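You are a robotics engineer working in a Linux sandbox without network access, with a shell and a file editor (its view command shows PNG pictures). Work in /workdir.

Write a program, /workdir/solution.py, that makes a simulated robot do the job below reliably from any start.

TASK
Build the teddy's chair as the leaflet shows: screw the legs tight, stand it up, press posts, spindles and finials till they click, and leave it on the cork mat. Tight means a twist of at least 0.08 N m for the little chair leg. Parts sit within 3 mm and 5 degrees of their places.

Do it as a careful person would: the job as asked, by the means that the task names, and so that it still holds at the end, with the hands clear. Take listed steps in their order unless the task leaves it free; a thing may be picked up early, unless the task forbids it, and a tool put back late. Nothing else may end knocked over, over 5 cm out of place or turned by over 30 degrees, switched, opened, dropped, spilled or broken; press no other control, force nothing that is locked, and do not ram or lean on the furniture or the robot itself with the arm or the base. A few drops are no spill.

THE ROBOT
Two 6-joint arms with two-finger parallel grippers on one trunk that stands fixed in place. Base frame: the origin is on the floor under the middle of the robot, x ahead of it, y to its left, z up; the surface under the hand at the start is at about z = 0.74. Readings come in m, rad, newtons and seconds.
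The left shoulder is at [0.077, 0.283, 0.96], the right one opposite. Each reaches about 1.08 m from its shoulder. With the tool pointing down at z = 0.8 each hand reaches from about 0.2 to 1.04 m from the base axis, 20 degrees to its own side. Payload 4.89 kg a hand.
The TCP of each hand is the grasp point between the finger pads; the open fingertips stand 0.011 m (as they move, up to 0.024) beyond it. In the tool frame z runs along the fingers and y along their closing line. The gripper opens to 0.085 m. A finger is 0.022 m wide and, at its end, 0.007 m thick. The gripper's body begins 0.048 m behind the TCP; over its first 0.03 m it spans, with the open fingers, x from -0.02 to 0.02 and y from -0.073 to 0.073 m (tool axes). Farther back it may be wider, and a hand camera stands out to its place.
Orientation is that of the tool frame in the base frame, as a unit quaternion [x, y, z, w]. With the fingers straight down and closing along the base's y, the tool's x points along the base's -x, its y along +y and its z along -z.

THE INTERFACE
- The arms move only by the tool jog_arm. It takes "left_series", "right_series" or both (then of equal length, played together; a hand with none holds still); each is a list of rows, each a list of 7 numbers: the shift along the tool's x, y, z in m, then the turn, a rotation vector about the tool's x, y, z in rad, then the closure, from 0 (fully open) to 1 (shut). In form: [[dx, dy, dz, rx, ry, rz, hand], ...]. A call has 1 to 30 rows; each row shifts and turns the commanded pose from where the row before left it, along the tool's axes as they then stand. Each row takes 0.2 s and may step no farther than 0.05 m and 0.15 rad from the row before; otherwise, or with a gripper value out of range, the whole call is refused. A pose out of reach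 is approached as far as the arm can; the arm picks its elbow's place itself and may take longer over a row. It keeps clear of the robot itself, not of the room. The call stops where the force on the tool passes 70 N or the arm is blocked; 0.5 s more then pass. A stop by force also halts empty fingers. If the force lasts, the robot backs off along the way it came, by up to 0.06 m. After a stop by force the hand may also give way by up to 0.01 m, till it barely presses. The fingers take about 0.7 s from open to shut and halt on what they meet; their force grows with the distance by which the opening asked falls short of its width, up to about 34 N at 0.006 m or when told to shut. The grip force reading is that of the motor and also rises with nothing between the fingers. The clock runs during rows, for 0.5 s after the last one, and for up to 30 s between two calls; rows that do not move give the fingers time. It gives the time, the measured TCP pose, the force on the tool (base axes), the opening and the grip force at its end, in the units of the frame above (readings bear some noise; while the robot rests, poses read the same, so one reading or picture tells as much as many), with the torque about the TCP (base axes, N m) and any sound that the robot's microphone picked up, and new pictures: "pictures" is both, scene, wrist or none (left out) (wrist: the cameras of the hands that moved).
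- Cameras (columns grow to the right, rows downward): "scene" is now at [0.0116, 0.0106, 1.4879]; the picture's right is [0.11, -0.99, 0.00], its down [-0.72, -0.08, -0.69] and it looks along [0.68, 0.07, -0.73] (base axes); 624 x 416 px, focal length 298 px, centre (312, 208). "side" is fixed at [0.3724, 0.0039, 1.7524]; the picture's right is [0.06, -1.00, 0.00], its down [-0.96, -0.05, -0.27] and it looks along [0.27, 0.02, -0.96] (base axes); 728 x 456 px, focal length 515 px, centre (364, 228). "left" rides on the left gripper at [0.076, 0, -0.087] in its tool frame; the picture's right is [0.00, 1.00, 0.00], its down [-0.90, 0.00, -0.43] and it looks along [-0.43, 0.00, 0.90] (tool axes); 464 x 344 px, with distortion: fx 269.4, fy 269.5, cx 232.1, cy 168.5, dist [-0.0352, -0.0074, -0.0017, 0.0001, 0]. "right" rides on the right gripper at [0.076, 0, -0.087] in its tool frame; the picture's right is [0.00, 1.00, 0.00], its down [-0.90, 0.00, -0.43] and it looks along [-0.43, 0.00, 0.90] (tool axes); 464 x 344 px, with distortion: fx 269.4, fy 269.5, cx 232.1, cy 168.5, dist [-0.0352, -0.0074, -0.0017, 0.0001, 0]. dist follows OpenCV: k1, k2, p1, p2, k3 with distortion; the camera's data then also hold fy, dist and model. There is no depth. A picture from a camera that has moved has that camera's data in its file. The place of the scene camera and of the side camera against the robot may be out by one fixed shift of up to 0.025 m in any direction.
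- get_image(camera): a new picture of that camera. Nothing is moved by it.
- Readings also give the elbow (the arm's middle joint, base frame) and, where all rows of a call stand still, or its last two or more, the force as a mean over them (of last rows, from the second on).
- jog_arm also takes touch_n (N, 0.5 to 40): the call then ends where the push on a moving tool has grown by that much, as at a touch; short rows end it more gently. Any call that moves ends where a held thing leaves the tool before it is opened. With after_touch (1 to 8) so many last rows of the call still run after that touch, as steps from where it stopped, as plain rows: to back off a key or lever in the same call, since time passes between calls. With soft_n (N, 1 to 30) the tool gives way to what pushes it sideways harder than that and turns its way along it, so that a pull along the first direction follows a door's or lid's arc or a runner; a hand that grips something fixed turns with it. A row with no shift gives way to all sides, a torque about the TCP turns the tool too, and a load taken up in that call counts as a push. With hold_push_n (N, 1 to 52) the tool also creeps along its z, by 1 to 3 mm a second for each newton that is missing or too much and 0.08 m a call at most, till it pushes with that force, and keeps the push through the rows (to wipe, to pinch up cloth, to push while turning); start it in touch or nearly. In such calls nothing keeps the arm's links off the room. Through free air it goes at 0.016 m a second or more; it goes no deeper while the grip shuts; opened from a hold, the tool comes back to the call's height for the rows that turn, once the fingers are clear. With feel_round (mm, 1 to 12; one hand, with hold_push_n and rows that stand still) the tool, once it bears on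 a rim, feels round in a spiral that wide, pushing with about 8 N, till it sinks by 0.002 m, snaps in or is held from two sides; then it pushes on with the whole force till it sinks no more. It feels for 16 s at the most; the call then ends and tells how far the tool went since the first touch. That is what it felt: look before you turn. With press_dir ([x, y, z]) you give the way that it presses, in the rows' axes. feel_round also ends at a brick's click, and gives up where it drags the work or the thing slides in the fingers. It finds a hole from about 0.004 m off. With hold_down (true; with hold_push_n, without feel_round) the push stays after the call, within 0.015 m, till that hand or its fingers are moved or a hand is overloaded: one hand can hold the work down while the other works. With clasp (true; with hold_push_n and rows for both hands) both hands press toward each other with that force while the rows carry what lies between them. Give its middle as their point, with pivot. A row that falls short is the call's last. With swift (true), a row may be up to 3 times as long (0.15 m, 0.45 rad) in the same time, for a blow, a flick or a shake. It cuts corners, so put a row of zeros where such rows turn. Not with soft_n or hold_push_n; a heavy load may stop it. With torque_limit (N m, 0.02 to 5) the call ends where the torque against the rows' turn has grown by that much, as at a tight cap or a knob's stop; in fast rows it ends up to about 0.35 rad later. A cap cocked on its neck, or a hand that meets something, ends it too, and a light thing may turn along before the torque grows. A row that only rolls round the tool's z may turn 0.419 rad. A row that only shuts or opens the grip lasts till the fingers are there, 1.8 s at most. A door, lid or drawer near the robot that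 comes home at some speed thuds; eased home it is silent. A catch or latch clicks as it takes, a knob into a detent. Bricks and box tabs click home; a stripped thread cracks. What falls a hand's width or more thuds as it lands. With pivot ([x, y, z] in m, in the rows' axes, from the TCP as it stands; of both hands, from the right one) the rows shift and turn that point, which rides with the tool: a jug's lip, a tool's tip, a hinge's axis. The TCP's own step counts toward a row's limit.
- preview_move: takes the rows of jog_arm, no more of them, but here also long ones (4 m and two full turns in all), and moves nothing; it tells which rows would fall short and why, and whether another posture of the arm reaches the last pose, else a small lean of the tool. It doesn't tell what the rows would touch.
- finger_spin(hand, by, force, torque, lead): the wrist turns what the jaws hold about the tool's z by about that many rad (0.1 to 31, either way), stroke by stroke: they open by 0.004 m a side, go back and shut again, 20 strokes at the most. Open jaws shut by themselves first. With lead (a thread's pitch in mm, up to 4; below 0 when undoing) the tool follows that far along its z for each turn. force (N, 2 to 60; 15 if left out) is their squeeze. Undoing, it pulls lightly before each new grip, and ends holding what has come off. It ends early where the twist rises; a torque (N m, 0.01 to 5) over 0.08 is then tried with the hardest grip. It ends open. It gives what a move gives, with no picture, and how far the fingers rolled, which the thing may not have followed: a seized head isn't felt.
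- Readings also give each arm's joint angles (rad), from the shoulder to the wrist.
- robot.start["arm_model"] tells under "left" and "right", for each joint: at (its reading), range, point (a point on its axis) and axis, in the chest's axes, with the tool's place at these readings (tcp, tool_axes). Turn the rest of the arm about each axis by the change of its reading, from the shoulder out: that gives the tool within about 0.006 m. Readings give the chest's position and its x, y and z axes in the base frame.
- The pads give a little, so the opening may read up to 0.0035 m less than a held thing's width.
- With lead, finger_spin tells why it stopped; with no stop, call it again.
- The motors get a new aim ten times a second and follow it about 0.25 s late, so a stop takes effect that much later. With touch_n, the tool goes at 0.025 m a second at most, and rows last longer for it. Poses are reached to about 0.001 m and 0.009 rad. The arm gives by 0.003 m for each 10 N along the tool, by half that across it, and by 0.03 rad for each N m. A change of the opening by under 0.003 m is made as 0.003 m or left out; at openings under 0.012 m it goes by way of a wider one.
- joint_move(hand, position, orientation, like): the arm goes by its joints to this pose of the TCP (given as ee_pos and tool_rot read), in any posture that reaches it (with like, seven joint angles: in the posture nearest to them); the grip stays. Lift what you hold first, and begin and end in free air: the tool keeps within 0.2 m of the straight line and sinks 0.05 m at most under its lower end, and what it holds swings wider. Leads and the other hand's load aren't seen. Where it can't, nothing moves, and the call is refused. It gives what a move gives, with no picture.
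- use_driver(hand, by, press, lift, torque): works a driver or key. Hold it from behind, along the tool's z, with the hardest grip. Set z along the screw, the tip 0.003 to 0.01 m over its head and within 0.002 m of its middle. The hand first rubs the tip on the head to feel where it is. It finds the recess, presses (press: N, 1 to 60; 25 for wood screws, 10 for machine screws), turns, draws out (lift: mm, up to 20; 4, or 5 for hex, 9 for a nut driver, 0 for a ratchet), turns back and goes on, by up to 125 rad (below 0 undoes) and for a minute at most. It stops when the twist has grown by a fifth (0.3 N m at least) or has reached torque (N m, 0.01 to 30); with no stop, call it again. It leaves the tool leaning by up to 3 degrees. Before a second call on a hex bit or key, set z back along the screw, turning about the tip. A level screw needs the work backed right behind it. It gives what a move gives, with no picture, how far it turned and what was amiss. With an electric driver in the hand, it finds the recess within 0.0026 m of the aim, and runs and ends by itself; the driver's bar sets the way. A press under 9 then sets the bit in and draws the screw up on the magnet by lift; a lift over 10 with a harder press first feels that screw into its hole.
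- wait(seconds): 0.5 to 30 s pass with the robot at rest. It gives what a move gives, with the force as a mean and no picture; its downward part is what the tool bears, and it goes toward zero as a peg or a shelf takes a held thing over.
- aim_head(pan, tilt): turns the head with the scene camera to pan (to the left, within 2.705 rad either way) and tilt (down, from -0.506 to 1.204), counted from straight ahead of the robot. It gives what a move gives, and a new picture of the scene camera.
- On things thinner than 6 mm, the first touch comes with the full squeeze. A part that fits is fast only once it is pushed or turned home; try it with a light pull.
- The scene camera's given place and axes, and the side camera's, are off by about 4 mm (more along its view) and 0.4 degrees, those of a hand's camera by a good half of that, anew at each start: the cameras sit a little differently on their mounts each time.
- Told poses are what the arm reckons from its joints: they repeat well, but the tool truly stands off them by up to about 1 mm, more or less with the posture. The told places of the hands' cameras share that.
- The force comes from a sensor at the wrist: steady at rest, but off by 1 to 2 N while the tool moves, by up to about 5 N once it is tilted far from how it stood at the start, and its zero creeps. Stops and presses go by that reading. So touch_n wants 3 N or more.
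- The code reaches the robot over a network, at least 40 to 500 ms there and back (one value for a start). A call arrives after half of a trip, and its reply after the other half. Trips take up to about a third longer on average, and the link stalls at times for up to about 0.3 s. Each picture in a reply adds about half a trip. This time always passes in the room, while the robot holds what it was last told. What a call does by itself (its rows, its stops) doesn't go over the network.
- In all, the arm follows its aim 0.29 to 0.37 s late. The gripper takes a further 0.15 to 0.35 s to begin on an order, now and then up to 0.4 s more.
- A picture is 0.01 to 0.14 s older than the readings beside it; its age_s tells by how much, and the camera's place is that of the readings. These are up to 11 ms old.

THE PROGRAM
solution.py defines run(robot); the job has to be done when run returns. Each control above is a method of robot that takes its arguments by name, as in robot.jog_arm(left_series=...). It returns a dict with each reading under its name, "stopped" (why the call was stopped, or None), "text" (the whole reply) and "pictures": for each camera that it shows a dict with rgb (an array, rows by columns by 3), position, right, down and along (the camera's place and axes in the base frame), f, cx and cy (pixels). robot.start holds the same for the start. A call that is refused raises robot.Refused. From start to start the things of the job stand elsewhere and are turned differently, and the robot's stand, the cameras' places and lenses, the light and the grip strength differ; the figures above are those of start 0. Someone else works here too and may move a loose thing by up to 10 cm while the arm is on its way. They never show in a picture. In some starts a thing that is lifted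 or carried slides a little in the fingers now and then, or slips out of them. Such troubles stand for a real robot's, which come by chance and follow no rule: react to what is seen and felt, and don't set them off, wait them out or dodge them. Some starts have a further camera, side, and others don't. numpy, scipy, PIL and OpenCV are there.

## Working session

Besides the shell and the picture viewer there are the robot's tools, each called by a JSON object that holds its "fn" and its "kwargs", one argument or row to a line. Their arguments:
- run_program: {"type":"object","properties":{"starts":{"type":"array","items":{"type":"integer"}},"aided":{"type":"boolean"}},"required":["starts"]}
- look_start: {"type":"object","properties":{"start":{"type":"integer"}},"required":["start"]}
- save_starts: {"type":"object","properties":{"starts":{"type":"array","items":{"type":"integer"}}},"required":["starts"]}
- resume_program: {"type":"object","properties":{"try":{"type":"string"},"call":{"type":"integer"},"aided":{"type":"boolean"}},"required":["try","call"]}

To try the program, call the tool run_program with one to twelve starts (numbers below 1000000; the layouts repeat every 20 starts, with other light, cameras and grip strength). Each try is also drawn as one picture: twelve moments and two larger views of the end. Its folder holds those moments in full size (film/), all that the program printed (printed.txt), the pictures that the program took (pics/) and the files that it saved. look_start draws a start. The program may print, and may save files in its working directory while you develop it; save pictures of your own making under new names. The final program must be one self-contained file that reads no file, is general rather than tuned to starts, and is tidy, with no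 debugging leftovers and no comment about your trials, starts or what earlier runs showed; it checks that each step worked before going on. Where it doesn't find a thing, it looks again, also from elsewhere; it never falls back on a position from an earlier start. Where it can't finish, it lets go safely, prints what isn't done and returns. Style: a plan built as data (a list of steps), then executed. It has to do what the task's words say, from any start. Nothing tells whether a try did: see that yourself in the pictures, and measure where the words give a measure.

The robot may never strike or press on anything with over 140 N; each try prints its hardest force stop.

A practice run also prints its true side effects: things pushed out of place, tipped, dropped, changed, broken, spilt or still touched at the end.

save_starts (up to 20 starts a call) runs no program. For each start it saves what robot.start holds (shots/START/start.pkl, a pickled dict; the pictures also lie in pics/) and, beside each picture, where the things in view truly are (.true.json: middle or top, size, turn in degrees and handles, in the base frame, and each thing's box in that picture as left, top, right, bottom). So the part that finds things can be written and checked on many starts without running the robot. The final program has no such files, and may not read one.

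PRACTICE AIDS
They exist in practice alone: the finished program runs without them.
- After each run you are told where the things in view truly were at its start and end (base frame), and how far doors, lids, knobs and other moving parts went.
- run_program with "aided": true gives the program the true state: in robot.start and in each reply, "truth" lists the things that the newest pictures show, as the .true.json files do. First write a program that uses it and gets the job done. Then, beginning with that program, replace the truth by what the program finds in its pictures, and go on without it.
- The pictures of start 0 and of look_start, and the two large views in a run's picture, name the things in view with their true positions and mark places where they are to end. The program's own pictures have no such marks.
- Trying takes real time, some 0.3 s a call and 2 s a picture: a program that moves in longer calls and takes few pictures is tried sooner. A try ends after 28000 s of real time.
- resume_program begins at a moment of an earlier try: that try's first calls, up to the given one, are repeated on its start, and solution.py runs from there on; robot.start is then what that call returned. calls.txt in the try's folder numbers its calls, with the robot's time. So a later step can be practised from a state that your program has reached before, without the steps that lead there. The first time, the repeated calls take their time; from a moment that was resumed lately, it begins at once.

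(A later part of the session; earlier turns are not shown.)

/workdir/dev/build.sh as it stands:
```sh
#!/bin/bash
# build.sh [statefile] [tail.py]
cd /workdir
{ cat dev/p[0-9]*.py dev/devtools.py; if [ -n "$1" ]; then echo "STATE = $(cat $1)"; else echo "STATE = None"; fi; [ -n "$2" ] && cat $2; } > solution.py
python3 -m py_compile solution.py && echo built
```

```bash
cd /workdir && sed -n 300,560p dev/p4_job.py; cat dev/show.sh dev/views.py
```

```text
    def press_in(self, part):
        """Presses the part until it clicks: by the grip, then with shut fingers on its top."""
        arm, clicks = self.arm_for(part), self.body.clicks
        if not part.fitted:
            free = self.set_in(part, SNAP_DEPTH)
            self.press(arm, (13, 21), clicks, free)
            part.fitted = True
            self.let_go(arm)
        if self.body.clicks == clicks:
            top = self.seat @ part.home @ part.grip.at_height(part.kind.shape.top + FINGER_REACH)
            arm.travel(top.raised(16 * MM), self.clear_height(arm))
            self.follow_seat(arm, arm.look())
            top = self.seat @ part.home @ part.grip.at_height(part.kind.shape.top + FINGER_REACH)
            arm.grip(0)
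            arm.move(top.raised(8 * MM))
            arm.settle(top.raised(8 * MM))
            free = arm.reading("force")[2]
            check(arm.lower_to(top.origin[2] - 4 * MM), f"a {part.kind.name} is not in its place")
            self.press(arm, (25, 33, 42, 52), clicks, free)
            arm.slide(UP * 20 * MM, 10 * MM)
        check(self.body.clicks > clicks, f"a {part.kind.name} did not click")

    def press(self, arm, forces, clicks, free):
        for force in forces:
            if self.body.clicks > clicks:
                break
            arm.push(force)
            log("push", force, arm.tool.origin / MM, arm.reading("force"))
        arm.ease_off(free)

    def thread_on(self, part):
        """Lowers an armrest over its back post, aiming through its hole, and onto its arm post."""
        arm = self.arm_for(part)
        self.bring(part)
        post = self.seat @ part.home @ Frame(BIG_HOLE - UP * ARMREST_HEIGHT)

        def over(height, aside=(0, 0)):
            return post @ Frame([*aside, height] - BIG_HOLE) @ arm.held.inverse()

        def height():
            return post.local(arm.tool(hole))[2]

        hole = arm.held(BIG_HOLE)
        arm.lower_to(over(140 * MM).origin[2], touch=3)
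        view = arm.look()
        self.follow_load(arm, view)
        hole = arm.held(BIG_HOLE)
        peg = Model.of(POST_HEAD_SHAPE, [(ARMREST_SHAPE, post.inverse() @ view.tool @ arm.held)])
        fit = fit_outline([view], peg, post, SHIFT, (1.5, 1, 0.8))
        log("peg", round(fit.share, 2), post.local(fit.frame.origin) / MM)
        if fit.share > 0.6 and post.distance_to(fit.frame) < 1.5 * MM:
            post = fit.frame
        arm.lower_to(over(RAIL_HEIGHT + 3 * MM).origin[2], touch=3)
        angles = np.radians(np.arange(0, 360, 60))
        for aside in [(0, 0), (0, 0), *0.6 * MM * np.c_[np.cos(angles), np.sin(angles)]]:
            arm.settle(over(RAIL_HEIGHT + 2.5 * MM, aside), hole, 0.25 * MM, tries=10)
            free, blocked = arm.upward_force(), False
            while height() > RAIL_HEIGHT - 2.5 * MM and not blocked:
                blocked = arm.upward_force(0.8 * MM) - free > 1.2
                trace("step", post.local(arm.tool(hole)) / MM)
            log("thread", post.local(arm.tool(hole)) / MM, blocked)
            if not blocked:
                break
            arm.slide(UP * 2.5 * MM, 3 * MM)
        check(not blocked, "an armrest does not pass over its post")
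        for _ in range(3):
            arm.lower_to(over(ARMREST_HEIGHT - 3 * MM).origin[2], touch=3, pace=2 * MM)
            log("down", post.local(arm.tool(hole)) / MM, arm.reading("force")[2] - free)
            if height() < ARMREST_HEIGHT + 2 * MM:
                break
        check(height() < ARMREST_HEIGHT + 2 * MM, "an armrest did not go down onto its posts")
        self.press(arm, (8,), self.body.clicks, free)
        part.fitted = True
        self.let_go(arm)

    def lay_on(self, part):
        arm = self.arm_for(part)
        free = self.set_in(part, 0.0)
        self.press(arm, (10,), self.body.clicks, free)
        part.fitted = True
        self.let_go(arm)

    # ---- moving the whole chair

    def take_by_leg(self, arm, yaw):
        """Grips the first leg of the upturned chair and gives the tool's frame in the seat's."""
        leg = self.parts[0]
        grasp = Frame(self.seat(leg.home(leg.grip.origin)), pointing_down(yaw))
        arm.aim_opening(45 * MM)
        self.go(arm, grasp.raised(85 * MM))
        check(self.follow_seat(arm, arm.look()), "the seat has moved")
        grasp = Frame(self.seat(leg.home(leg.grip.origin)), pointing_down(yaw))
        arm.move(grasp.raised(75 * MM), grasp, pace=0.025)
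        arm.settle(grasp)
        check(abs(arm.grip(0) - LEG.width) < 2.5 * MM, "the hand did not get a good hold of a leg")
        return self.seat.inverse() @ arm.tool

    def draw_near(self):
        """Brings the seat nearer where the left arm could not work at all of its holes."""
        arm, place = self.left, self.seat
        far = min(self.parts[:4], key=lambda leg: arm.spare_reach(place(leg.home.origin)))
        hover = place @ far.home.raised(LEG.hold + LEG.lead + 25 * MM)
        shift = arm.within_reach(hover, 12 * MM).origin - hover.origin
        if np.linalg.norm(shift) < 3 * MM:
            return
        hold = self.take_by_leg(arm, place.yaw + 40)
        arm.slide(UP * 8 * MM, 2 * MM)
        arm.slide(shift, 5 * MM)
        check(arm.lower_to((place @ hold).origin[2] - 4 * MM), "the seat found no rest")
        self.seat = place.shifted(shift)
        arm.grip(45 * MM)
        arm.slide(UP * 80 * MM, 25 * MM)

    def standing_place(self):
        """Where on the mat both arms reach the standing chair, its back toward the robot."""
        shifts = grid(60 * MM, 60 * MM, 0, step=5 * MM)
        places = []
        for yaw in range(145, 190, 5):
            chair = Frame.level(self.mat.origin + UP * (LEG_SHAPE.top + SEAT_THICKNESS), yaw)
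            feet = self.mat.local(chair(LEG_HOLES) + shifts[:, None])[..., :2]
            border = (MAT_SIZE / 2 - np.abs(feet)).min(axis=(1, 2))
            spare = np.min([self.arm_for(part).spare_reach(
                chair(part.home.origin) + UP * (part.kind.hold + part.kind.lead + 22 * MM) + shifts)
                for part in self.parts[4:]], axis=0)
            merit = border + 3 * np.minimum(spare - 14 * MM, 0) - abs(yaw - 165) * 0.2 * MM
            places.append((merit.max(), chair.shifted(shifts[np.argmax(merit)]), border[np.argmax(merit)], spare[np.argmax(merit)]))
        log("place", max(places, key=lambda place: place[0]))
        return max(places, key=lambda place: place[0])[1]

    def stand_up(self):
        """The right hand lifts the chair by a leg; the left takes the seat's edge and turns it over."""
        left, right = self.left, self.right
        chair = self.standing_place()
        hanging = chair.at_height(0.88)
        level = pointing_down(chair.yaw - 180, 90) @ turn("z", 90)
        leg = self.parts[0].home.origin
        options = []
        for side, change in itertools.product((90, -90), (hanging.yaw - self.seat.yaw) % 360 - np.array([0, 360])):
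            yaw = self.seat.yaw + np.degrees(np.arctan2(leg[1], leg[0])) + side
            twist = wrap(yaw - right.bearing(self.seat(leg)))
            options.append((max(abs(twist), abs(twist + change)), yaw, change))
        _, yaw, change = min(options)
        hold = self.take_by_leg(right, yaw)
        left.swing_to(Frame([0.55, 0.35, PARKING_HEIGHT], pointing_down(-20, 90) @ turn("z", 90)), HAND_LEVEL)
        right.slide(UP * 30 * MM, 5 * MM)
        log("lifted", right.reading("force"), right.reading("ft_torque")); truth()
        start = self.seat.at_height(hanging.origin[2])
        right.move(*[Frame.level(start.origin + share * (hanging.origin - start.origin), start.yaw + share * change) @ hold
                     for share in np.linspace(0, 1, 7)], pace=0.025)
        log("turned", right.reading("force"), right.reading("ft_torque")); truth()
        edge = Frame(hanging(mm(45, 0, -9)), level)
        back = edge.shifted(-level[:, 2] * 0.1)
        left.aim_opening(60 * MM)
        left.move(back.at_height(PARKING_HEIGHT), back)
        left.look()
        left.move(edge, pace=0.02)
        check(abs(left.grip(0) - SEAT_THICKNESS) < 2.5 * MM, "the left hand did not get hold of the seat")
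        log("grip", left.opening, left.reading("force"), right.reading("force")); truth()
        right.grip(45 * MM)
        right.slide(UP * 80 * MM, 30 * MM)
        self.park(right)
        left.move(edge.at_height(0.93), pace=0.02)
        left.play([left.row(spin=(0, 0, np.pi / 20))] * 20)
        log("rolled", left.opening); truth()
        home = Frame(chair(mm(45, 0, -9)), level @ turn("z", 180))
        left.move(home.raised(10 * MM), pace=0.02)
        left.settle(home.raised(10 * MM), tolerance=MM)
        left.lower_to(home.origin[2] - 10 * MM, pace=2 * MM)
        log("down", (left.tool.origin - home.origin) / MM); truth()
        self.seat, self.standing = chair, True
        left.grip(45 * MM)
        left.slide(-level[:, 2] * 0.1, 0.02)
        left.move(left.tool.at_height(PARKING_HEIGHT),
                  Frame([0.55, 0.35, PARKING_HEIGHT], pointing_down(-20, 90) @ turn("z", -90)))
        left.swing_to(Frame([0.5, 0.5, PARKING_HEIGHT], pointing_down()), ELBOW_UP)
        self.find_seat(right)

    def inspect(self):
        self.find_seat(self.left)
        truth()
        self.park(self.left)

    # ---- after trouble

    def recover(self):
        """Lifts both hands clear, and forgets a part that is no longer between the fingers."""
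        for arm in (self.left, self.right):
            arm.play([arm.row()] * 3)
            if arm.load and arm.opening < arm.load.kind.width / 2:
                arm.load = None
            rise = self.clear_height(arm) - arm.tool.origin[2]
            if rise > 0:
                arm.slide(UP * rise, 10 * MM)


# ---------------------------------------------------------------- the plan

Step = namedtuple("Step", "name action arguments")
ATTEMPTS = 3


def make_plan(job):
    ways = {LEG: ("screw in", job.screw_in), ARMREST: ("put on", job.thread_on), RAIL: ("put on", job.lay_on)}
    fitting = []
    for number, part in enumerate(job.parts, 1):
        verb, action = ways.get(part.kind, ("press in", job.press_in))
        fitting.append(Step(f"{verb} part {number} ({part.kind.name})", action, (part,)))
    return [
        Step("find the mat and the trays", job.survey, ()),
        Step("set up the right camera", job.calibrate, ("right",)),
        Step("find the right tray", job.find_tray, ("right",)),
        Step("set up the left camera", job.calibrate, ("left",)),
        Step("find the left tray", job.find_tray, ("left",)),
        fitting[0],
        Step("bring the seat within reach", job.draw_near, ()),
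        *fitting[1:4],
        Step("stand the chair up", job.stand_up, ()),
        *fitting[4:],
        Step("look the chair over", job.inspect, ()),
    ]


def carry_out(job, step):
    for attempt in range(ATTEMPTS):
        try:
            if attempt:
                job.recover()
            step.action(*step.arguments)
            return True
        except Trouble as trouble:
            print(f"{step.name}: {trouble}")
            log("TROUBLE"); truth(wide=True)
    return False


def run(robot):
    job = Job(robot)
    plan = make_plan(job)
    start = restore(job)
    for index, step in enumerate(plan):
        if index < start: continue
        log("STEP", index, step.name)
        if not carry_out(job, step):
            print("Not done:", "; ".join(step.name for step in plan[index:]))
            return
        checkpoint(index + 1)
    print("The chair is built and stands on the mat.")
#!/bin/bash
cd /workdir; d=${1:-$(ls -d runs/* | tail -1)}; echo $d; sed 's/array(//g; s/, tilt 0.00//g; s/np.float64//g; s/frame=//; s/ mm, / /g; s/  */ /g; s/; the commanded pose.*//' $d/printed.txt | cut -c1-${2:-260}
import sys,pickle,glob,cv2,numpy as np
# views.py out scale cols run n1 n2 ...
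out,sc,cols,run=sys.argv[1],float(sys.argv[2]),int(sys.argv[3]),sys.argv[4]
sys.path.insert(0,'dev'); from vis import sheet
ims=[]
for n in sys.argv[5:]:
    d=pickle.load(open(glob.glob(f'runs/{run}*/v{int(n):04d}.pkl')[0],'rb'))
    im=cv2.resize(np.ascontiguousarray(d['picture']['rgb'][::-1,::-1,::-1]),None,fx=sc,fy=sc,interpolation=cv2.INTER_CUBIC)
    cv2.putText(im,f"{n} {d['side']} w={d['opening']}",(5,im.shape[0]-8),0,0.5,(0,255,255),1); ims.append(im)
sheet(out,ims,cols)
```

```bash
cd /workdir && ls runs/017_start0 runs/017_start0/film | head -120; tail -n 40 runs/017_start0/printed.txt | cut -c1-260; tail -n 22 runs/017_start0/calls.txt | cut -c1-300
```

```text
runs/017_start0:
calls.txt
film
film.png
pics
printed.txt
solution.py
state_0558.txt
state_0604.txt
state_0626.txt
state_0644.txt
trace.txt
v0525.pkl
v0530.pkl
v0533.pkl
v0560.pkl
v0569.pkl
v0574.pkl
v0578.pkl
v0607.pkl
v0616.pkl
v0628.pkl
v0634.pkl
v0646.pkl
v0658.pkl
v0664.pkl

runs/017_start0/film:
00_818s.png
01_862s.png
02_862s.png
03_909s.png
04_957s.png
05_1011s.png
06_1011s.png
07_1039s.png
08_1051s.png
09_1060s.png
10_1060s.png
11_1060s.png
#607 t=966.4 tray 1.0 [-0.12  0.3   0.  ]
#607 t=966.4 part spindle 0.94 [0.09 0.22 0.  ] 0.0
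#613 t=973.1 grip 0.0106
#616 t=980.5 seat 0.86 [675.   70.2 887. ] mm, yaw 162.32, tilt 0.00 [-0.25  0.28  0.  ]
#616 t=980.5 held 0.94 [-0.24  0.   91.9 ] [ 1.22 -0.   -3.61] [-0.    2.15 -0.  ] 0.0106
    TRUEHELD [(array([-0.11, -0.02, -0.3 ]), 0)] seat [(array([-0.04, -0.16, -9.  ]), -0.3, 0)]
#619 t=986.2 touch True [ 0.28 -0.23  1.4 ]
#620 t=988.1 push 13 [630.  118.3 979.9] [ 0.5  0.3 12.8]
#621 t=990.0 TEXT heard: snap
#621 t=990.0 push 21 [629.6 118.3 977.5] [-0.2  0.6 18.7]
#626 t=995.6 STEP 18 press in part 12 (spindle)
#628 t=1000.0 tray 1.0 [ 0.15 -0.43  0.  ]
#628 t=1000.0 part spindle 0.89 [ 0.69 -0.13  0.  ] 0.0
#631 t=1004.0 grip 0.0106
#634 t=1011.5 seat 0.88 [674.9  70.  887. ] mm, yaw 162.10, tilt 0.00 [0.12 0.16 0.  ]
#634 t=1011.5 held 0.69 [ 0.24  0.   91.8 ] [-3.01  0.    5.86] [ 0.   -2.46 -0.  ] 0.0106
    TRUEHELD [(array([ 0.23,  0.23, -1.1 ]), 0)] seat [(array([ 0.12, -0.04, -9.  ]), -0.1, 0)]
#638 t=1018.4 touch True [ 0.64 -0.69  1.4 ]
#639 t=1020.2 TEXT heard: snap
#639 t=1020.2 push 13 [620.4  88.3 978.5] [-0.7 -0.4 13.2]
#644 t=1025.9 STEP 19 press in part 13 (spindle)
#646 t=1030.3 tray 1.0 [-0.15  0.19  0.  ]
#646 t=1030.3 part spindle 0.84 [ 0.63 -0.01  0.  ] 0.0
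#649 t=1034.3 grip 0.0106
#651 t=1039.3 TEXT heard: thud, thud
#651 t=1039.3 TEXT stopped in row 15 (right hand): the held thing left the tool; the commanded pose is now the measured one
press in part 13 (spindle): the right hand lost what it held
#651 t=1039.3 TROUBLE
    TRUE [('seat', [675, 70, 878], 72.0, 0), ('armrest', [689, 136, 952], 73.0, 0), ('armrest', [649, 10, 952], 72.0, 0), ('rail', [580, -255, 777], -90.0, 0), ('leg', [650, 129, 811], -112.0, 0), ('leg', [620, 37, 811], -108.0, 0), ('post', [640, 151, 951], -
#658 t=1051.0 tray 1.0 [0.11 0.05 0.  ]
#658 t=1051.0 part spindle 0.07 [3.64 3.52 0.  ] 0.0
press in part 13 (spindle): a spindle is not where it was
#658 t=1051.0 TROUBLE
    TRUE [('seat', [675, 70, 878], 72.0, 0), ('armrest', [689, 136, 952], 73.0, 0), ('armrest', [649, 10, 952], 72.0, 0), ('rail', [580, -255, 777], -90.0, 0), ('leg', [650, 129, 811], -112.0, 0), ('leg', [620, 37, 811], -108.0, 0), ('post', [640, 151, 951], -
#664 t=1059.5 tray 1.0 [0.02 0.15 0.  ]
#664 t=1059.5 part spindle 0.08 [7.84 3.22 0.  ] 0.0
press in part 13 (spindle): a spindle is not where it was
#664 t=1059.5 TROUBLE
    TRUE [('seat', [675, 70, 878], 72.0, 0), ('armrest', [689, 136, 952], 73.0, 0), ('armrest', [649, 10, 952], 72.0, 0), ('rail', [580, -255, 777], -90.0, 0), ('leg', [650, 129, 811], -112.0, 0), ('leg', [620, 37, 811], -108.0, 0), ('post', [640, 151, 951], -
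Not done: press in part 13 (spindle); put on part 14 (top rail); press in part 15 (finial); press in part 16 (finial); look the chair over
644 1025.9 s jog_arm
645 1029.4 s jog_arm
646 1030.3 s jog_arm
647 1031.9 s jog_arm
648 1032.8 s jog_arm
649 1034.3 s jog_arm
650 1036.0 s jog_arm
651 1039.3 s jog_arm
652 1039.4 s get_image
653 1040.7 s jog_arm
654 1044.6 s jog_arm
655 1045.9 s jog_arm
656 1047.4 s jog_arm
657 1050.1 s jog_arm
658 1051.0 s jog_arm
659 1051.2 s get_image
660 1052.5 s jog_arm
661 1053.8 s jog_arm
662 1057.3 s jog_arm
663 1058.6 s jog_arm
664 1059.5 s jog_arm
665 1059.7 s get_image
```

View /workdir/runs/017_start0/film.png

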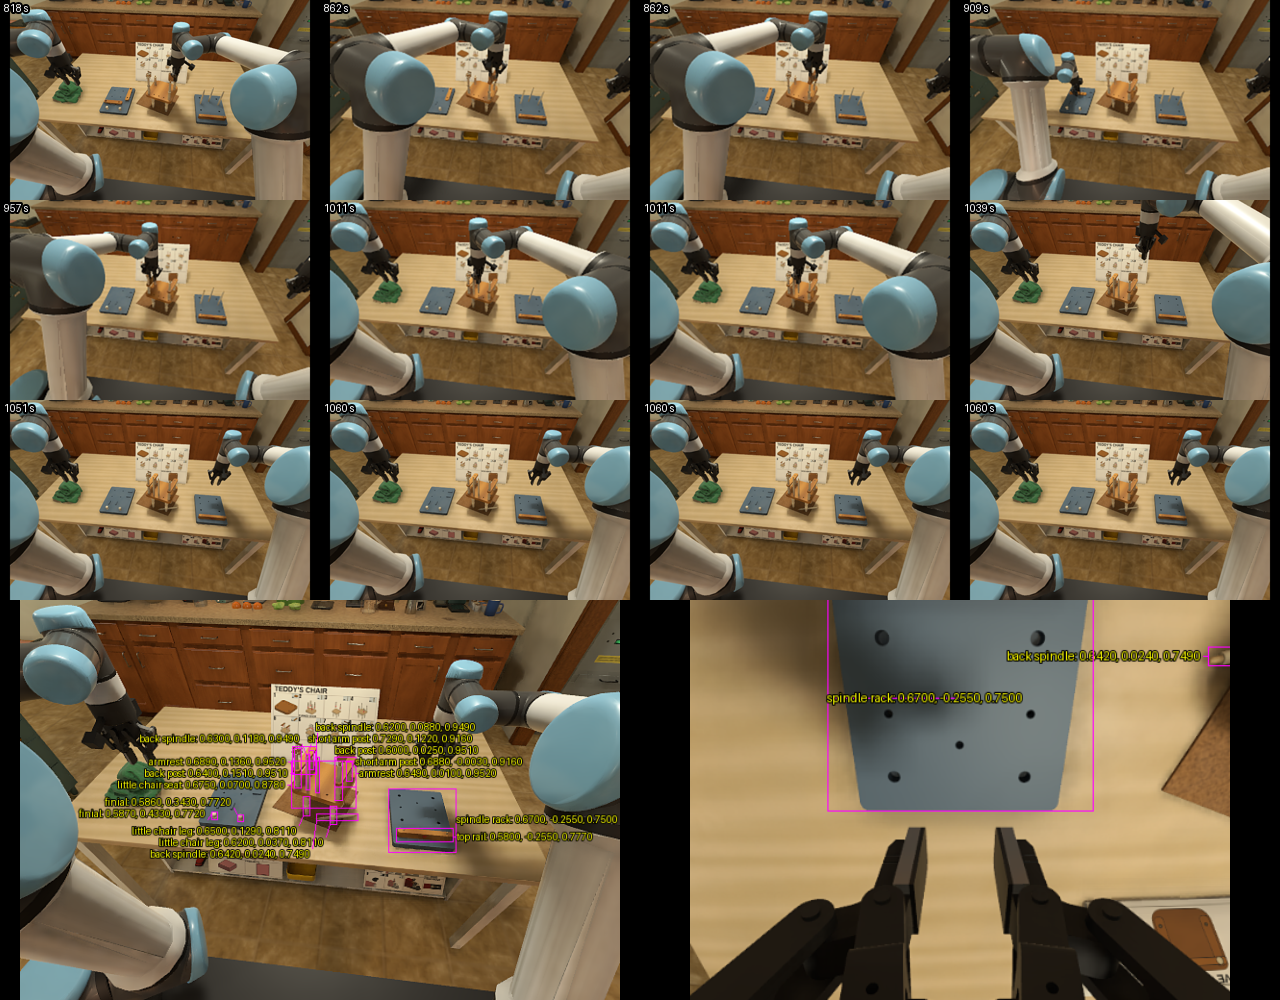

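```bash
cd /workdir && grep -A1 "651 t=1039.3 TROUBLE" runs/017_start0/printed.txt; ls runs/017_start0/pics | tail -20; cat runs/017_start0/trace.txt | tail -8
```

```text
#651 t=1039.3 TROUBLE
    TRUE [('seat', [675, 70, 878], 72.0, 0), ('armrest', [689, 136, 952], 73.0, 0), ('armrest', [649, 10, 952], 72.0, 0), ('rail', [580, -255, 777], -90.0, 0), ('leg', [650, 129, 811], -112.0, 0), ('leg', [620, 37, 811], -108.0, 0), ('post', [640, 151, 951], -107.0, 0), ('post', [600, 25, 951], -108.0, 0), ('post', [729, 122, 916], 163.0, 0), ('post', [688, -3, 916], -19.0, 0), ('spindle', [630, 118, 949], -18.0, 0), ('spindle', [642, 24, 749], 15.0, 91), ('spindle', [620, 88, 949], -18.0, 0), ('finial', [587, 433, 772], -90.0, 0), ('finial', [586, 343, 772], -90.0, 0), ('rack', [685, 388, 754], -90.0, 0)]
665_right.json
665_right.png
674_right.json
674_right.png
686_right.json
686_right.png
693_right.json
693_right.png
705_right.json
705_right.png
711_scene.json
711_scene.png
717_right.json
717_right.png
718_scene.json
718_scene.png
723_right.json
723_right.png
724_scene.json
724_scene.png
#618 settle [0.33 0.4  0.8 ] [0. 0. 0.]
#629 settle [1.06 0.16 0.5 ] [0. 0. 0.]
#630 settle [-0.34 -0.04  0.2 ] [0. 0. 0.]
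#635 settle [ 0.65  0.01 -0.2 ] [0. 0. 0.]
#636 settle [ 0.75 -0.09 -0.  ] [0. 0. 0.]
#637 settle [-0.45 -0.29  0.1 ] [0. 0. 0.]
#647 settle [-0.25  0.44  1.  ] [0. 0. 0.]
#648 settle [-0.35  0.34 -0.4 ] [0. 0. 0.]
```

```bash
cd /workdir && sed -i '/on_mat = \[(SEAT_UNDERSIDE/d' dev/p4_job.py && bash dev/build.sh
```

```text
built
```

{"fn": "run_program", "kwargs": {
  "starts": [1,2,3,4],
  "aided": true
}}

```text
start 1: the program ran to its end; ended at 982 s after 486 calls; force stops 0; side effects: none; picture: runs/018_start1/film.png
truly, at the start (base frame, m): cork mat top [0.69, -0.131, 0.744], turned -79.0 degrees; little chair seat middle [0.69, -0.131, 0.753], turned 101.0 degrees; armrest middle [0.765, 0.148, 0.773], turned -95.0 degrees; armrest middle [0.683, 0.244, 0.773], turned -5.0 degrees; top rail middle [0.63, -0.455, 0.777], turned -90.0 degrees; little chair leg middle [0.816, 0.268, 0.818], turned -95.0 degrees; little chair leg middle [0.81, 0.203, 0.818], turned -95.0 degrees; little chair leg middle [0.751, 0.273, 0.818], turned -95.0 degrees; little chair leg middle [0.745, 0.209, 0.818], turned -95.0 degrees; back post middle [0.81, -0.395, 0.824], turned -90.0 degrees; back post middle [0.81, -0.515, 0.824], turned -90.0 degrees; short arm post middle [0.695, -0.395, 0.789], turned -90.0 degrees; short arm post middle [0.695, -0.515, 0.789], turned -90.0 degrees; back spindle middle [0.753, -0.395, 0.821], turned -90.0 degrees; back spindle middle [0.78, -0.455, 0.821], turned -90.0 degrees; back spindle middle [0.753, -0.515, 0.821], turned -90.0 degrees
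truly, at the end (base frame, m): cork mat top [0.692, -0.13, 0.744], turned -79.0 degrees; little chair seat middle [0.688, -0.11, 0.878], turned 60.0 degrees; armrest middle [0.716, -0.05, 0.952], turned 60.0 degrees; armrest middle [0.65, -0.164, 0.952], turned 60.0 degrees; top rail middle [0.638, -0.081, 1.029], turned 60.0 degrees; little chair leg middle [0.676, -0.048, 0.811], turned -142.0 degrees; little chair leg middle [0.701, -0.173, 0.811], turned -142.0 degrees; little chair leg middle [0.749, -0.09, 0.811], turned -131.0 degrees; little chair leg middle [0.628, -0.131, 0.811], turned -135.0 degrees; back post middle [0.671, -0.024, 0.951], turned -120.0 degrees; back post middle [0.605, -0.138, 0.951], turned -120.0 degrees; short arm post middle [0.752, -0.07, 0.916], turned 150.0 degrees; short arm post middle [0.686, -0.185, 0.916], turned -30.0 degrees; back spindle middle [0.654, -0.054, 0.949], turned -30.0 degrees; back spindle middle [0.622, -0.109, 0.949], turned -30.0 degrees; back spindle middle [0.638, -0.081, 0.949], turned -30.0 degrees
.8 tray 1.0 [0.37 0.13 0.  ]
#468 t=951.8 part finial 0.65 [-0.89 -0.26  0.  ] 0.0
#470 t=955.1 grip 0.0
press in part 15 (finial): the hand did not get a good hold of a finial
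#471 t=956.6 TROUBLE
    TRUE [('mat', [692, -130, 744], -79.0, None), ('seat', [688, -110, 878], 60.0, 0), ('armrest', [716, -50, 952], 60.0, 0), ('armrest', [650, -164, 952], 60.0, 0), ('rail', [638, -81, 1029], 60.0, 0), ('leg', [676, -48, 811], -142.0, 0), ('leg', [701, -173, 811], -142.0, 0), ('leg', [749, -90, 811], -131.0, 0), ('leg', [628, -131, 811], -135.0, 0), ('post', [671, -24, 951], -120.0, 0), ('post', [605, -138, 951], -120.0, 0), ('post', [752, -70, 916], 150.0, 0), ('post', [686, -185, 916], -30.0, 0), ('spindle', [654, -54, 949], -30.0, 0), ('spindle', [622, -109, 949], -30.0, 0), ('spindle', [638, -81, 949], -30.0, 0)]
#478 t=969.8 tray 1.0 [-0.08 -0.01  0.  ]
#478 t=969.8 part finial 0.21 [5.99 6.94 0.  ] 0.0
press in part 15 (finial): a finial is not where it was
#478 t=969.8 TROUBLE
    TRUE [('mat', [692, -130, 744], -79.0, None), ('seat', [688, -110, 878], 60.0, 0), ('armrest', [716, -50, 952], 60.0, 0), ('armrest', [650, -164, 952], 60.0, 0), ('rail', [638, -81, 1029], 60.0, 0), ('leg', [676, -48, 811], -142.0, 0), ('leg', [701, -173, 811], -142.0, 0), ('leg', [749, -90, 811], -131.0, 0), ('leg', [628, -131, 811], -135.0, 0), ('post', [671, -24, 951], -120.0, 0), ('post', [605, -138, 951], -120.0, 0), ('post', [752, -70, 916], 150.0, 0), ('post', [686, -185, 916], -30.0, 0), ('spindle', [654, -54, 949], -30.0, 0), ('spindle', [622, -109, 949], -30.0, 0), ('spindle', [638, -81, 949], -30.0, 0)]
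#485 t=981.6 tray 1.0 [-0.27  0.09  0.  ]
#485 t=981.6 part finial 0.18 [5.07 2.79 0.  ] 0.0
press in part 15 (finial): a finial is not where it was
#485 t=981.6 TROUBLE
    TRUE [('mat', [692, -130, 744], -79.0, None), ('seat', [688, -110, 878], 60.0, 0), ('armrest', [716, -50, 952], 60.0, 0), ('armrest', [650, -164, 952], 60.0, 0), ('rail', [638, -81, 1029], 60.0, 0), ('leg', [676, -48, 811], -142.0, 0), ('leg', [701, -173, 811], -142.0, 0), ('leg', [749, -90, 811], -131.0, 0), ('leg', [628, -131, 811], -135.0, 0), ('post', [671, -24, 951], -120.0, 0), ('post', [605, -138, 951], -120.0, 0), ('post', [752, -70, 916], 150.0, 0), ('post', [686, -185, 916], -30.0, 0), ('spindle', [654, -54, 949], -30.0, 0), ('spindle', [622, -109, 949], -30.0, 0), ('spindle', [638, -81, 949], -30.0, 0)]
Not done: press in part 15 (finial); press in part 16 (finial); look the chair over

start 2: the program ran to its end; ended at 1092 s after 488 calls; force stops 0; side effects: none; picture: runs/018_start2/film.png
truly, at the start (base frame, m): cork mat top [0.692, -0.154, 0.744], turned -91.0 degrees; little chair seat middle [0.692, -0.154, 0.753], turned 89.0 degrees; armrest middle [0.692, 0.119, 0.773], turned -92.0 degrees; armrest middle [0.605, 0.211, 0.773], turned -2.0 degrees; top rail middle [0.58, -0.455, 0.777], turned -90.0 degrees; little chair leg middle [0.736, 0.241, 0.818], turned -92.0 degrees; little chair leg middle [0.734, 0.176, 0.818], turned -92.0 degrees; little chair leg middle [0.671, 0.243, 0.818], turned -92.0 degrees; little chair leg middle [0.669, 0.178, 0.818], turned -92.0 degrees; back post middle [0.76, -0.395, 0.824], turned -90.0 degrees; back post middle [0.76, -0.515, 0.824], turned -90.0 degrees; short arm post middle [0.645, -0.395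, 0.789], turned -90.0 degrees; short arm post middle [0.645, -0.515, 0.789], turned -90.0 degrees; back spindle middle [0.703, -0.395, 0.821], turned -90.0 degrees; back spindle middle [0.73, -0.455, 0.821], turned -90.0 degrees; back spindle middle [0.703, -0.515, 0.821], turned -90.0 degrees
truly, at the end (base frame, m): cork mat top [0.693, -0.154, 0.744], turned -91.0 degrees; little chair seat middle [0.687, -0.126, 0.878], turned 56.0 degrees; armrest middle [0.718, -0.068, 0.952], turned 56.0 degrees; armrest middle [0.645, -0.177, 0.952], turned 56.0 degrees; top rail middle [0.639, -0.093, 1.029], turned 56.0 degrees; little chair leg middle [0.679, -0.063, 0.811], turned -143.0 degrees; little chair leg middle [0.695, -0.189, 0.811], turned -148.0 degrees; little chair leg middle [0.749, -0.11, 0.811], turned -143.0 degrees; little chair leg middle [0.626, -0.142, 0.811], turned -142.0 degrees; back post middle [0.676, -0.039, 0.951], turned -124.0 degrees; back post middle [0.602, -0.148, 0.951], turned -125.0 degrees; short arm post middle [0.753, -0.091, 0.916], turned 146.0 degrees; short arm post middle [0.679, -0.2, 0.916], turned -34.0 degrees; back spindle middle [0.657, -0.067, 0.949], turned -33.0 degrees; back spindle middle [0.621, -0.12, 0.949], turned -34.0 degrees; back spindle middle [0.639, -0.094, 0.949], turned -34.0 degrees
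4 0.28 0.  ]
#464 t=1002.4 held 0.92 [-0.09 -0.   25.4 ] [ 3.33  0.   -6.01] [ 0.   -0.75  0.  ] 0.018
    TRUEHELD [] seat [(array([ 0.28,  0.52, -9.  ]), 0.2, 0)]
#467 t=1008.7 touch True [-0.09  0.28  1.5 ]
#468 t=1010.8 TEXT heard: snap
#468 t=1010.8 push 13 [ 673.8  -39.3 1063.5] [-2.5  1.3 13.2]
#472 t=1016.0 STEP 23 look the chair over
#474 t=1019.0 find seat Fit(frame=[ 687.6 -127.1  887. ] mm, yaw 146.75, tilt 0.00, share=0.5264187866927593, shares=array([0.56, 0.  , 0.  , 0.  , 0.  , 0.  , 0.  , 0.  , 0.38, 0.  , 0.71, 0.35, 0.89, 0.53, 0.  , 0.  , 0.58, 0.43, 0.  , 0.  , 0.27, 0.33, 0.  , 0.59, 0.43, 0.45])) [ 686.7 -126.5  887. ] mm, yaw 146.78, tilt 0.00
#478 t=1051.8 TEXT stopped in row 1 (left hand): the held thing left the tool; the commanded pose is now the measured one
look the chair over: the left hand lost what it held
#478 t=1051.8 TROUBLE
    TRUE [('mat', [693, -154, 744], -91.0, None), ('seat', [688, -125, 879], 56.0, 1), ('armrest', [719, -66, 952], 56.0, 1), ('armrest', [647, -176, 953], 56.0, 1), ('rail', [641, -91, 1030], 56.0, 1), ('leg', [680, -63, 811], -143.0, 1), ('leg', [696, -189, 812], -147.0, 1), ('leg', [749, -109, 811], -142.0, 1), ('leg', [626, -142, 812], -142.0, 1), ('post', [677, -38, 951], -124.0, 1), ('post', [604, -147, 952], -124.0, 1), ('post', [754, -90, 916], 146.0, 1), ('post', [681, -199, 917], -34.0, 1), ('spindle', [658, -66, 949], -33.0, 1), ('spindle', [623, -119, 950], -33.0, 1), ('spindle', [640, -93, 949], -33.0, 1)]
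#486 t=1062.7 find seat Fit(frame=[ 686.7 -126.3  887. ] mm, yaw 145.85, tilt 0.00, share=0.5777351247600768, shares=array([0.9 , 0.  , 0.  , 0.  , 0.  , 0.  , 0.  , 0.  , 0.44, 0.83, 0.95, 0.5 , 0.89, 1.  , 0.  , 0.  , 0.56, 0.93, 0.  , 0.  , 0.29, 0.29, 1.  , 0.52, 0.21, 0.32])) [ 686.7 -126.5  887. ] mm, yaw 146.78, tilt 0.00
    TRUE [('mat', [693, -154, 744], -91.0, None), ('seat', [687, -126, 878], 56.0, 0), ('armrest', [718, -68, 952], 56.0, 0), ('armrest', [645, -177, 952], 56.0, 0), ('rail', [639, -93, 1029], 56.0, 0), ('leg', [679, -63, 811], -143.0, 0), ('leg', [695, -189, 811], -148.0, 0), ('leg', [749, -110, 811], -143.0, 0), ('leg', [626, -142, 811], -142.0, 0), ('post', [676, -39, 951], -124.0, 0), ('post', [602, -148, 951], -125.0, 0), ('post', [753, -91, 916], 146.0, 0), ('post', [679, -200, 916], -34.0, 0), ('spindle', [657, -67, 949], -33.0, 0), ('spindle', [621, -120, 949], -34.0, 0), ('spindle', [639, -94, 949], -34.0, 0)]
The chair is built and stands on the mat.

start 3: the program ran to its end; ended at 1125 s after 479 calls; force stops 0; side effects: none; picture: runs/018_start3/film.png
truly, at the start (base frame, m): cork mat top [0.656, 0.019, 0.744], turned -77.0 degrees; little chair seat middle [0.656, 0.019, 0.753], turned 103.0 degrees; armrest middle [0.759, 0.291, 0.773], turned -64.0 degrees; armrest middle [0.64, 0.33, 0.773], turned 26.0 degrees; top rail middle [0.58, -0.305, 0.777], turned -90.0 degrees; little chair leg middle [0.741, 0.419, 0.818], turned -64.0 degrees; little chair leg middle [0.769, 0.36, 0.818], turned -64.0 degrees; little chair leg middle [0.682, 0.39, 0.818], turned -64.0 degrees; little chair leg middle [0.711, 0.332, 0.818], turned -64.0 degrees; back post middle [0.76, -0.245, 0.824], turned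 -90.0 degrees; back post middle [0.76, -0.365, 0.824], turned -90.0 degrees; short arm post middle [0.645, -0.245, 0.789], turned -90.0 degrees; short arm post middle [0.645, -0.365, 0.789], turned -90.0 degrees; back spindle middle [0.703, -0.245, 0.821], turned -90.0 degrees; back spindle middle [0.73, -0.305, 0.821], turned -90.0 degrees; back spindle middle [0.703, -0.365, 0.821], turned -90.0 degrees
truly, at the end (base frame, m): cork mat top [0.657, 0.018, 0.744], turned -77.0 degrees; little chair seat middle [0.66, 0.02, 0.878], turned 100.0 degrees; armrest middle [0.642, 0.084, 0.952], turned 100.0 degrees; armrest middle [0.665, -0.046, 0.952], turned 99.0 degrees; top rail middle [0.603, 0.011, 1.029], turned 99.0 degrees; little chair leg middle [0.611, 0.061, 0.811], turned -104.0 degrees; little chair leg middle [0.709, -0.02, 0.811], turned -96.0 degrees; little chair leg middle [0.693, 0.075, 0.811], turned -104.0 degrees; little chair leg middle [0.627, -0.034, 0.811], turned -96.0 degrees; back post middle [0.592, 0.076, 0.951], turned -80.0 degrees; back post middle [0.614, -0.054, 0.951], turned -81.0 degrees; short arm post middle [0.683, 0.091, 0.916], turned -170.0 degrees; short arm post middle [0.705, -0.039, 0.916], turned 9.0 degrees; back spindle middle [0.597, 0.042, 0.949], turned 9.0 degrees; back spindle middle [0.608, -0.021, 0.949], turned 9.0 degrees; back spindle middle [0.603, 0.011, 0.949], turned 10.0 degrees
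78
#429 t=995.2 seat 0.67 [659.4  19.9 887. ] mm, yaw -170.51, tilt 0.00 [-0.4  -0.53  0.  ]
#429 t=995.2 held 0.82 [-0.01 -0.   28.1 ] [-0.59  0.01  0.  ] [ 0.    0.17 -0.19] 0.0178
    TRUEHELD [(array([-0.99, -0.51, -0.3 ]), 0)] seat [(array([ 0.61,  0.05, -9.  ]), 0.5, 0)]
#434 t=1005.4 touch True [ 0.42 -0.18  0.2 ]
#435 t=1007.7 push 10 [ 602.7   10.3 1040.2] [-1.5  0.4 10.8]
#439 t=1013.6 STEP 21 press in part 15 (finial)
#442 t=1022.8 tray 0.91 [-0.39 -0.94  0.  ]
#442 t=1022.8 part finial 0.67 [-1.4  -0.01  0.  ] 0.0
#444 t=1026.8 grip 0.0178
#447 t=1034.0 seat 0.77 [659.8  20.1 887. ] mm, yaw -170.58, tilt 0.00 [-0.41 -0.14  0.  ]
#447 t=1034.0 held 0.82 [-0.14 -0.   25.6 ] [ 2.92 -0.   -5.05] [ 0. -2. -0.] 0.0178
    TRUEHELD [] seat [(array([ 0.23,  0.85, -9.  ]), 0.6, 0)]
#454 t=1045.7 touch True [ 0.39 -0.52  1.7 ]
#455 t=1047.9 TEXT heard: snap
#455 t=1047.9 push 13 [ 613.2  -55.1 1064. ] [-1.4  0.4 13.3]
#459 t=1053.8 STEP 22 press in part 16 (finial)
#461 t=1059.4 tray 0.77 [-0.52  0.16  0.  ]
#461 t=1059.4 part finial 0.59 [-1.22  0.33  0.  ] 0.0
#465 t=1066.1 grip 0.0178
#468 t=1073.2 seat 0.77 [660.4  19.1 887. ] mm, yaw -170.82, tilt 0.00 [-0.4   1.15  0.  ]
#468 t=1073.2 held 0.71 [ 0.07 -0.   26.1 ] [ 3.23 -0.   -5.27] [-0.   -1.62 -0.  ] 0.0178
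    TRUEHELD [] seat [(array([-0.36,  0.92, -9.  ]), 0.8, 0)]
#470 t=1078.8 touch True [-0.13  0.01  1.9 ]
#471 t=1081.1 TEXT heard: snap
#471 t=1081.1 push 13 [ 592.2   75.  1064.5] [-1.7  1.1 12.3]
#475 t=1087.1 STEP 23 look the chair over
#477 t=1091.1 find seat Fit(frame=[660.3  20.6 887. ] mm, yaw -170.91, tilt 0.00, share=0.5597826086956522, shares=array([0.21, 0.  , 0.  , 0.  , 0.  , 0.  , 0.  , 0.  , 0.  , 0.  , 0.  , 0.15, 0.21, 0.  , 0.  , 0.  , 0.83, 0.48, 0.  , 0.  , 0.  , 0.  , 0.  , 0.85, 0.52, 0.28])) [660.4  19.1 887. ] mm, yaw -170.82, tilt 0.00
    TRUE [('mat', [657, 18, 744], -77.0, None), ('seat', [660, 20, 878], 100.0, 0), ('armrest', [642, 84, 952], 100.0, 0), ('armrest', [665, -46, 952], 99.0, 0), ('rail', [603, 11, 1029], 99.0, 0), ('leg', [611, 61, 811], -104.0, 0), ('leg', [709, -20, 811], -96.0, 0), ('leg', [693, 75, 811], -104.0, 0), ('leg', [627, -34, 811], -96.0, 0), ('post', [592, 76, 951], -80.0, 0), ('post', [614, -54, 951], -81.0, 0), ('post', [683, 91, 916], -170.0, 0), ('post', [705, -39, 916], 9.0, 0), ('spindle', [597, 42, 949], 9.0, 0), ('spindle', [608, -21, 949], 9.0, 0), ('spindle', [603, 11, 949], 10.0, 0)]
The chair is built and stands on the mat.

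start 4: the program ran to its end; ended at 1014 s after 468 calls; force stops 0; side effects: none; picture: runs/018_start4/film.png
truly, at the start (base frame, m): cork mat top [0.757, -0.058, 0.744], turned -112.0 degrees; little chair seat middle [0.757, -0.058, 0.753], turned 68.0 degrees; armrest middle [0.759, 0.193, 0.773], turned -85.0 degrees; armrest middle [0.661, 0.272, 0.773], turned 5.0 degrees; top rail middle [0.63, -0.405, 0.777], turned -90.0 degrees; little chair leg middle [0.787, 0.319, 0.818], turned -85.0 degrees; little chair leg middle [0.793, 0.254, 0.818], turned -85.0 degrees; little chair leg middle [0.722, 0.313, 0.818], turned -85.0 degrees; little chair leg middle [0.728, 0.248, 0.818], turned -85.0 degrees; back post middle [0.81, -0.345, 0.824], turned -90.0 degrees; back post middle [0.81, -0.465, 0.824], turned -90.0 degrees; short arm post middle [0.695, -0.345, 0.789], turned -90.0 degrees; short arm post middle [0.695, -0.465, 0.789], turned -90.0 degrees; back spindle middle [0.753, -0.345, 0.821], turned -90.0 degrees; back spindle middle [0.78, -0.405, 0.821], turned -90.0 degrees; back spindle middle [0.753, -0.465, 0.821], turned -90.0 degrees
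truly, at the end (base frame, m): cork mat top [0.758, -0.058, 0.744], turned -112.0 degrees; little chair seat middle [0.761, -0.033, 0.878], turned 61.0 degrees; armrest middle [0.787, 0.029, 0.952], turned 61.0 degrees; armrest middle [0.723, -0.087, 0.952], turned 61.0 degrees; top rail middle [0.71, -0.005, 1.029], turned 61.0 degrees; little chair leg middle [0.747, 0.029, 0.811], turned -119.0 degrees; little chair leg middle [0.774, -0.096, 0.811], turned -126.0 degrees; little chair leg middle [0.821, -0.012, 0.811], turned -119.0 degrees; little chair leg middle [0.701, -0.055, 0.811], turned -124.0 degrees; back post middle [0.742, 0.053, 0.951], turned -118.0 degrees; back post middle [0.678, -0.063, 0.951], turned -119.0 degrees; short arm post middle [0.823, 0.008, 0.916], turned 151.0 degrees; short arm post middle [0.759, -0.108, 0.916], turned -29.0 degrees; back spindle middle [0.725, 0.023, 0.949], turned -28.0 degrees; back spindle middle [0.694, -0.033, 0.949], turned -29.0 degrees; back spindle middle [0.71, -0.005, 0.949], turned -29.0 degrees
 mm, yaw 151.21, tilt 0.00 [-0.04 -0.31  0.  ]
#424 t=905.0 held 0.91 [ 0.01  0.   27.6 ] [ 1.63 -0.09  0.  ] [-0.    0.08  0.04] 0.0179
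    TRUEHELD [(array([0.54, 0.11, 0.1 ]), 0)] seat [(array([ 0.4 , -0.47, -9.  ]), -0.2, 0)]
#426 t=910.7 touch True [ 0.22 -0.12  0.1 ]
#427 t=912.7 push 10 [ 710.    -4.7 1039.6] [-0.3 -0.1 10.1]
#431 t=917.8 STEP 21 press in part 15 (finial)
#434 t=926.0 tray 1.0 [-0.28  0.24  0.  ]
#434 t=926.0 part finial 0.7 [-0.72  0.07  0.  ] 0.0
#437 t=930.4 grip 0.0179
#440 t=936.9 seat 0.85 [761.2 -32.5 887. ] mm, yaw 151.29, tilt 0.00 [-0.5  -0.26  0.  ]
#440 t=936.9 held 0.75 [-0.23 -0.   25.9 ] [ 4.63  0.   -6.61] [ 0.   -0.76  0.  ] 0.0179
    TRUEHELD [] seat [(array([-0.17, -0.46, -9.  ]), -0.3, 0)]
#442 t=941.7 touch True [-0.19 -0.24  1.5 ]
#443 t=943.7 push 13 [ 677.9  -62.8 1065. ] [ 0.1  0.5 13.9]
#444 t=945.7 TEXT heard: snap
#444 t=945.7 push 21 [ 678.2  -63.1 1063.8] [-0.4  0.5 21. ]
#449 t=951.8 STEP 22 press in part 16 (finial)
#451 t=956.8 tray 1.0 [0.07 0.53 0.  ]
#451 t=956.8 part finial 0.7 [-0.73  0.29  0.  ] 0.0
#453 t=960.4 grip 0.0179
#456 t=967.0 seat 0.86 [760.9 -32.8 887. ] mm, yaw 151.33, tilt 0.00 [0.16 0.35 0.  ]
#456 t=967.0 held 0.61 [-0.67 -0.   25.6 ] [  9.76   0.   -10.68] [-0.   -3.26 -0.  ] 0.0179
    TRUEHELD [] seat [(array([ 0.14, -0.22, -9.  ]), -0.3, 0)]
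#458 t=972.0 touch True [ 0.14 -0.08  1.7 ]
#459 t=974.0 TEXT heard: snap
#459 t=974.0 push 13 [ 741.2   53.5 1063.9] [ 0.2  0.6 12.4]
#464 t=979.9 STEP 23 look the chair over
#466 t=982.7 find seat Fit(frame=[761.1 -32.5 887. ] mm, yaw 151.41, tilt 0.00, share=0.7127468581687613, shares=array([0.8 , 0.  , 0.  , 0.  , 0.  , 0.  , 0.  , 0.  , 1.  , 0.44, 0.55, 0.67, 0.69, 0.7 , 0.  , 0.  , 0.92, 0.74, 0.  , 0.  , 1.  , 1.  , 0.94, 0.85, 0.41, 0.47])) [760.9 -32.8 887. ] mm, yaw 151.33, tilt 0.00
    TRUE [('mat', [758, -58, 744], -112.0, None), ('seat', [761, -33, 878], 61.0, 0), ('armrest', [787, 29, 952], 61.0, 0), ('armrest', [723, -87, 952], 61.0, 0), ('rail', [710, -5, 1029], 61.0, 0), ('leg', [747, 29, 811], -119.0, 0), ('leg', [774, -96, 811], -126.0, 0), ('leg', [821, -12, 811], -119.0, 0), ('leg', [701, -55, 811], -124.0, 0), ('post', [742, 53, 951], -118.0, 0), ('post', [678, -63, 951], -119.0, 0), ('post', [823, 8, 916], 151.0, 0), ('post', [759, -108, 916], -29.0, 0), ('spindle', [725, 23, 949], -28.0, 0), ('spindle', [694, -33, 949], -29.0, 0), ('spindle', [710, -5, 949], -29.0, 0)]
The chair is built and stands on the mat.
```

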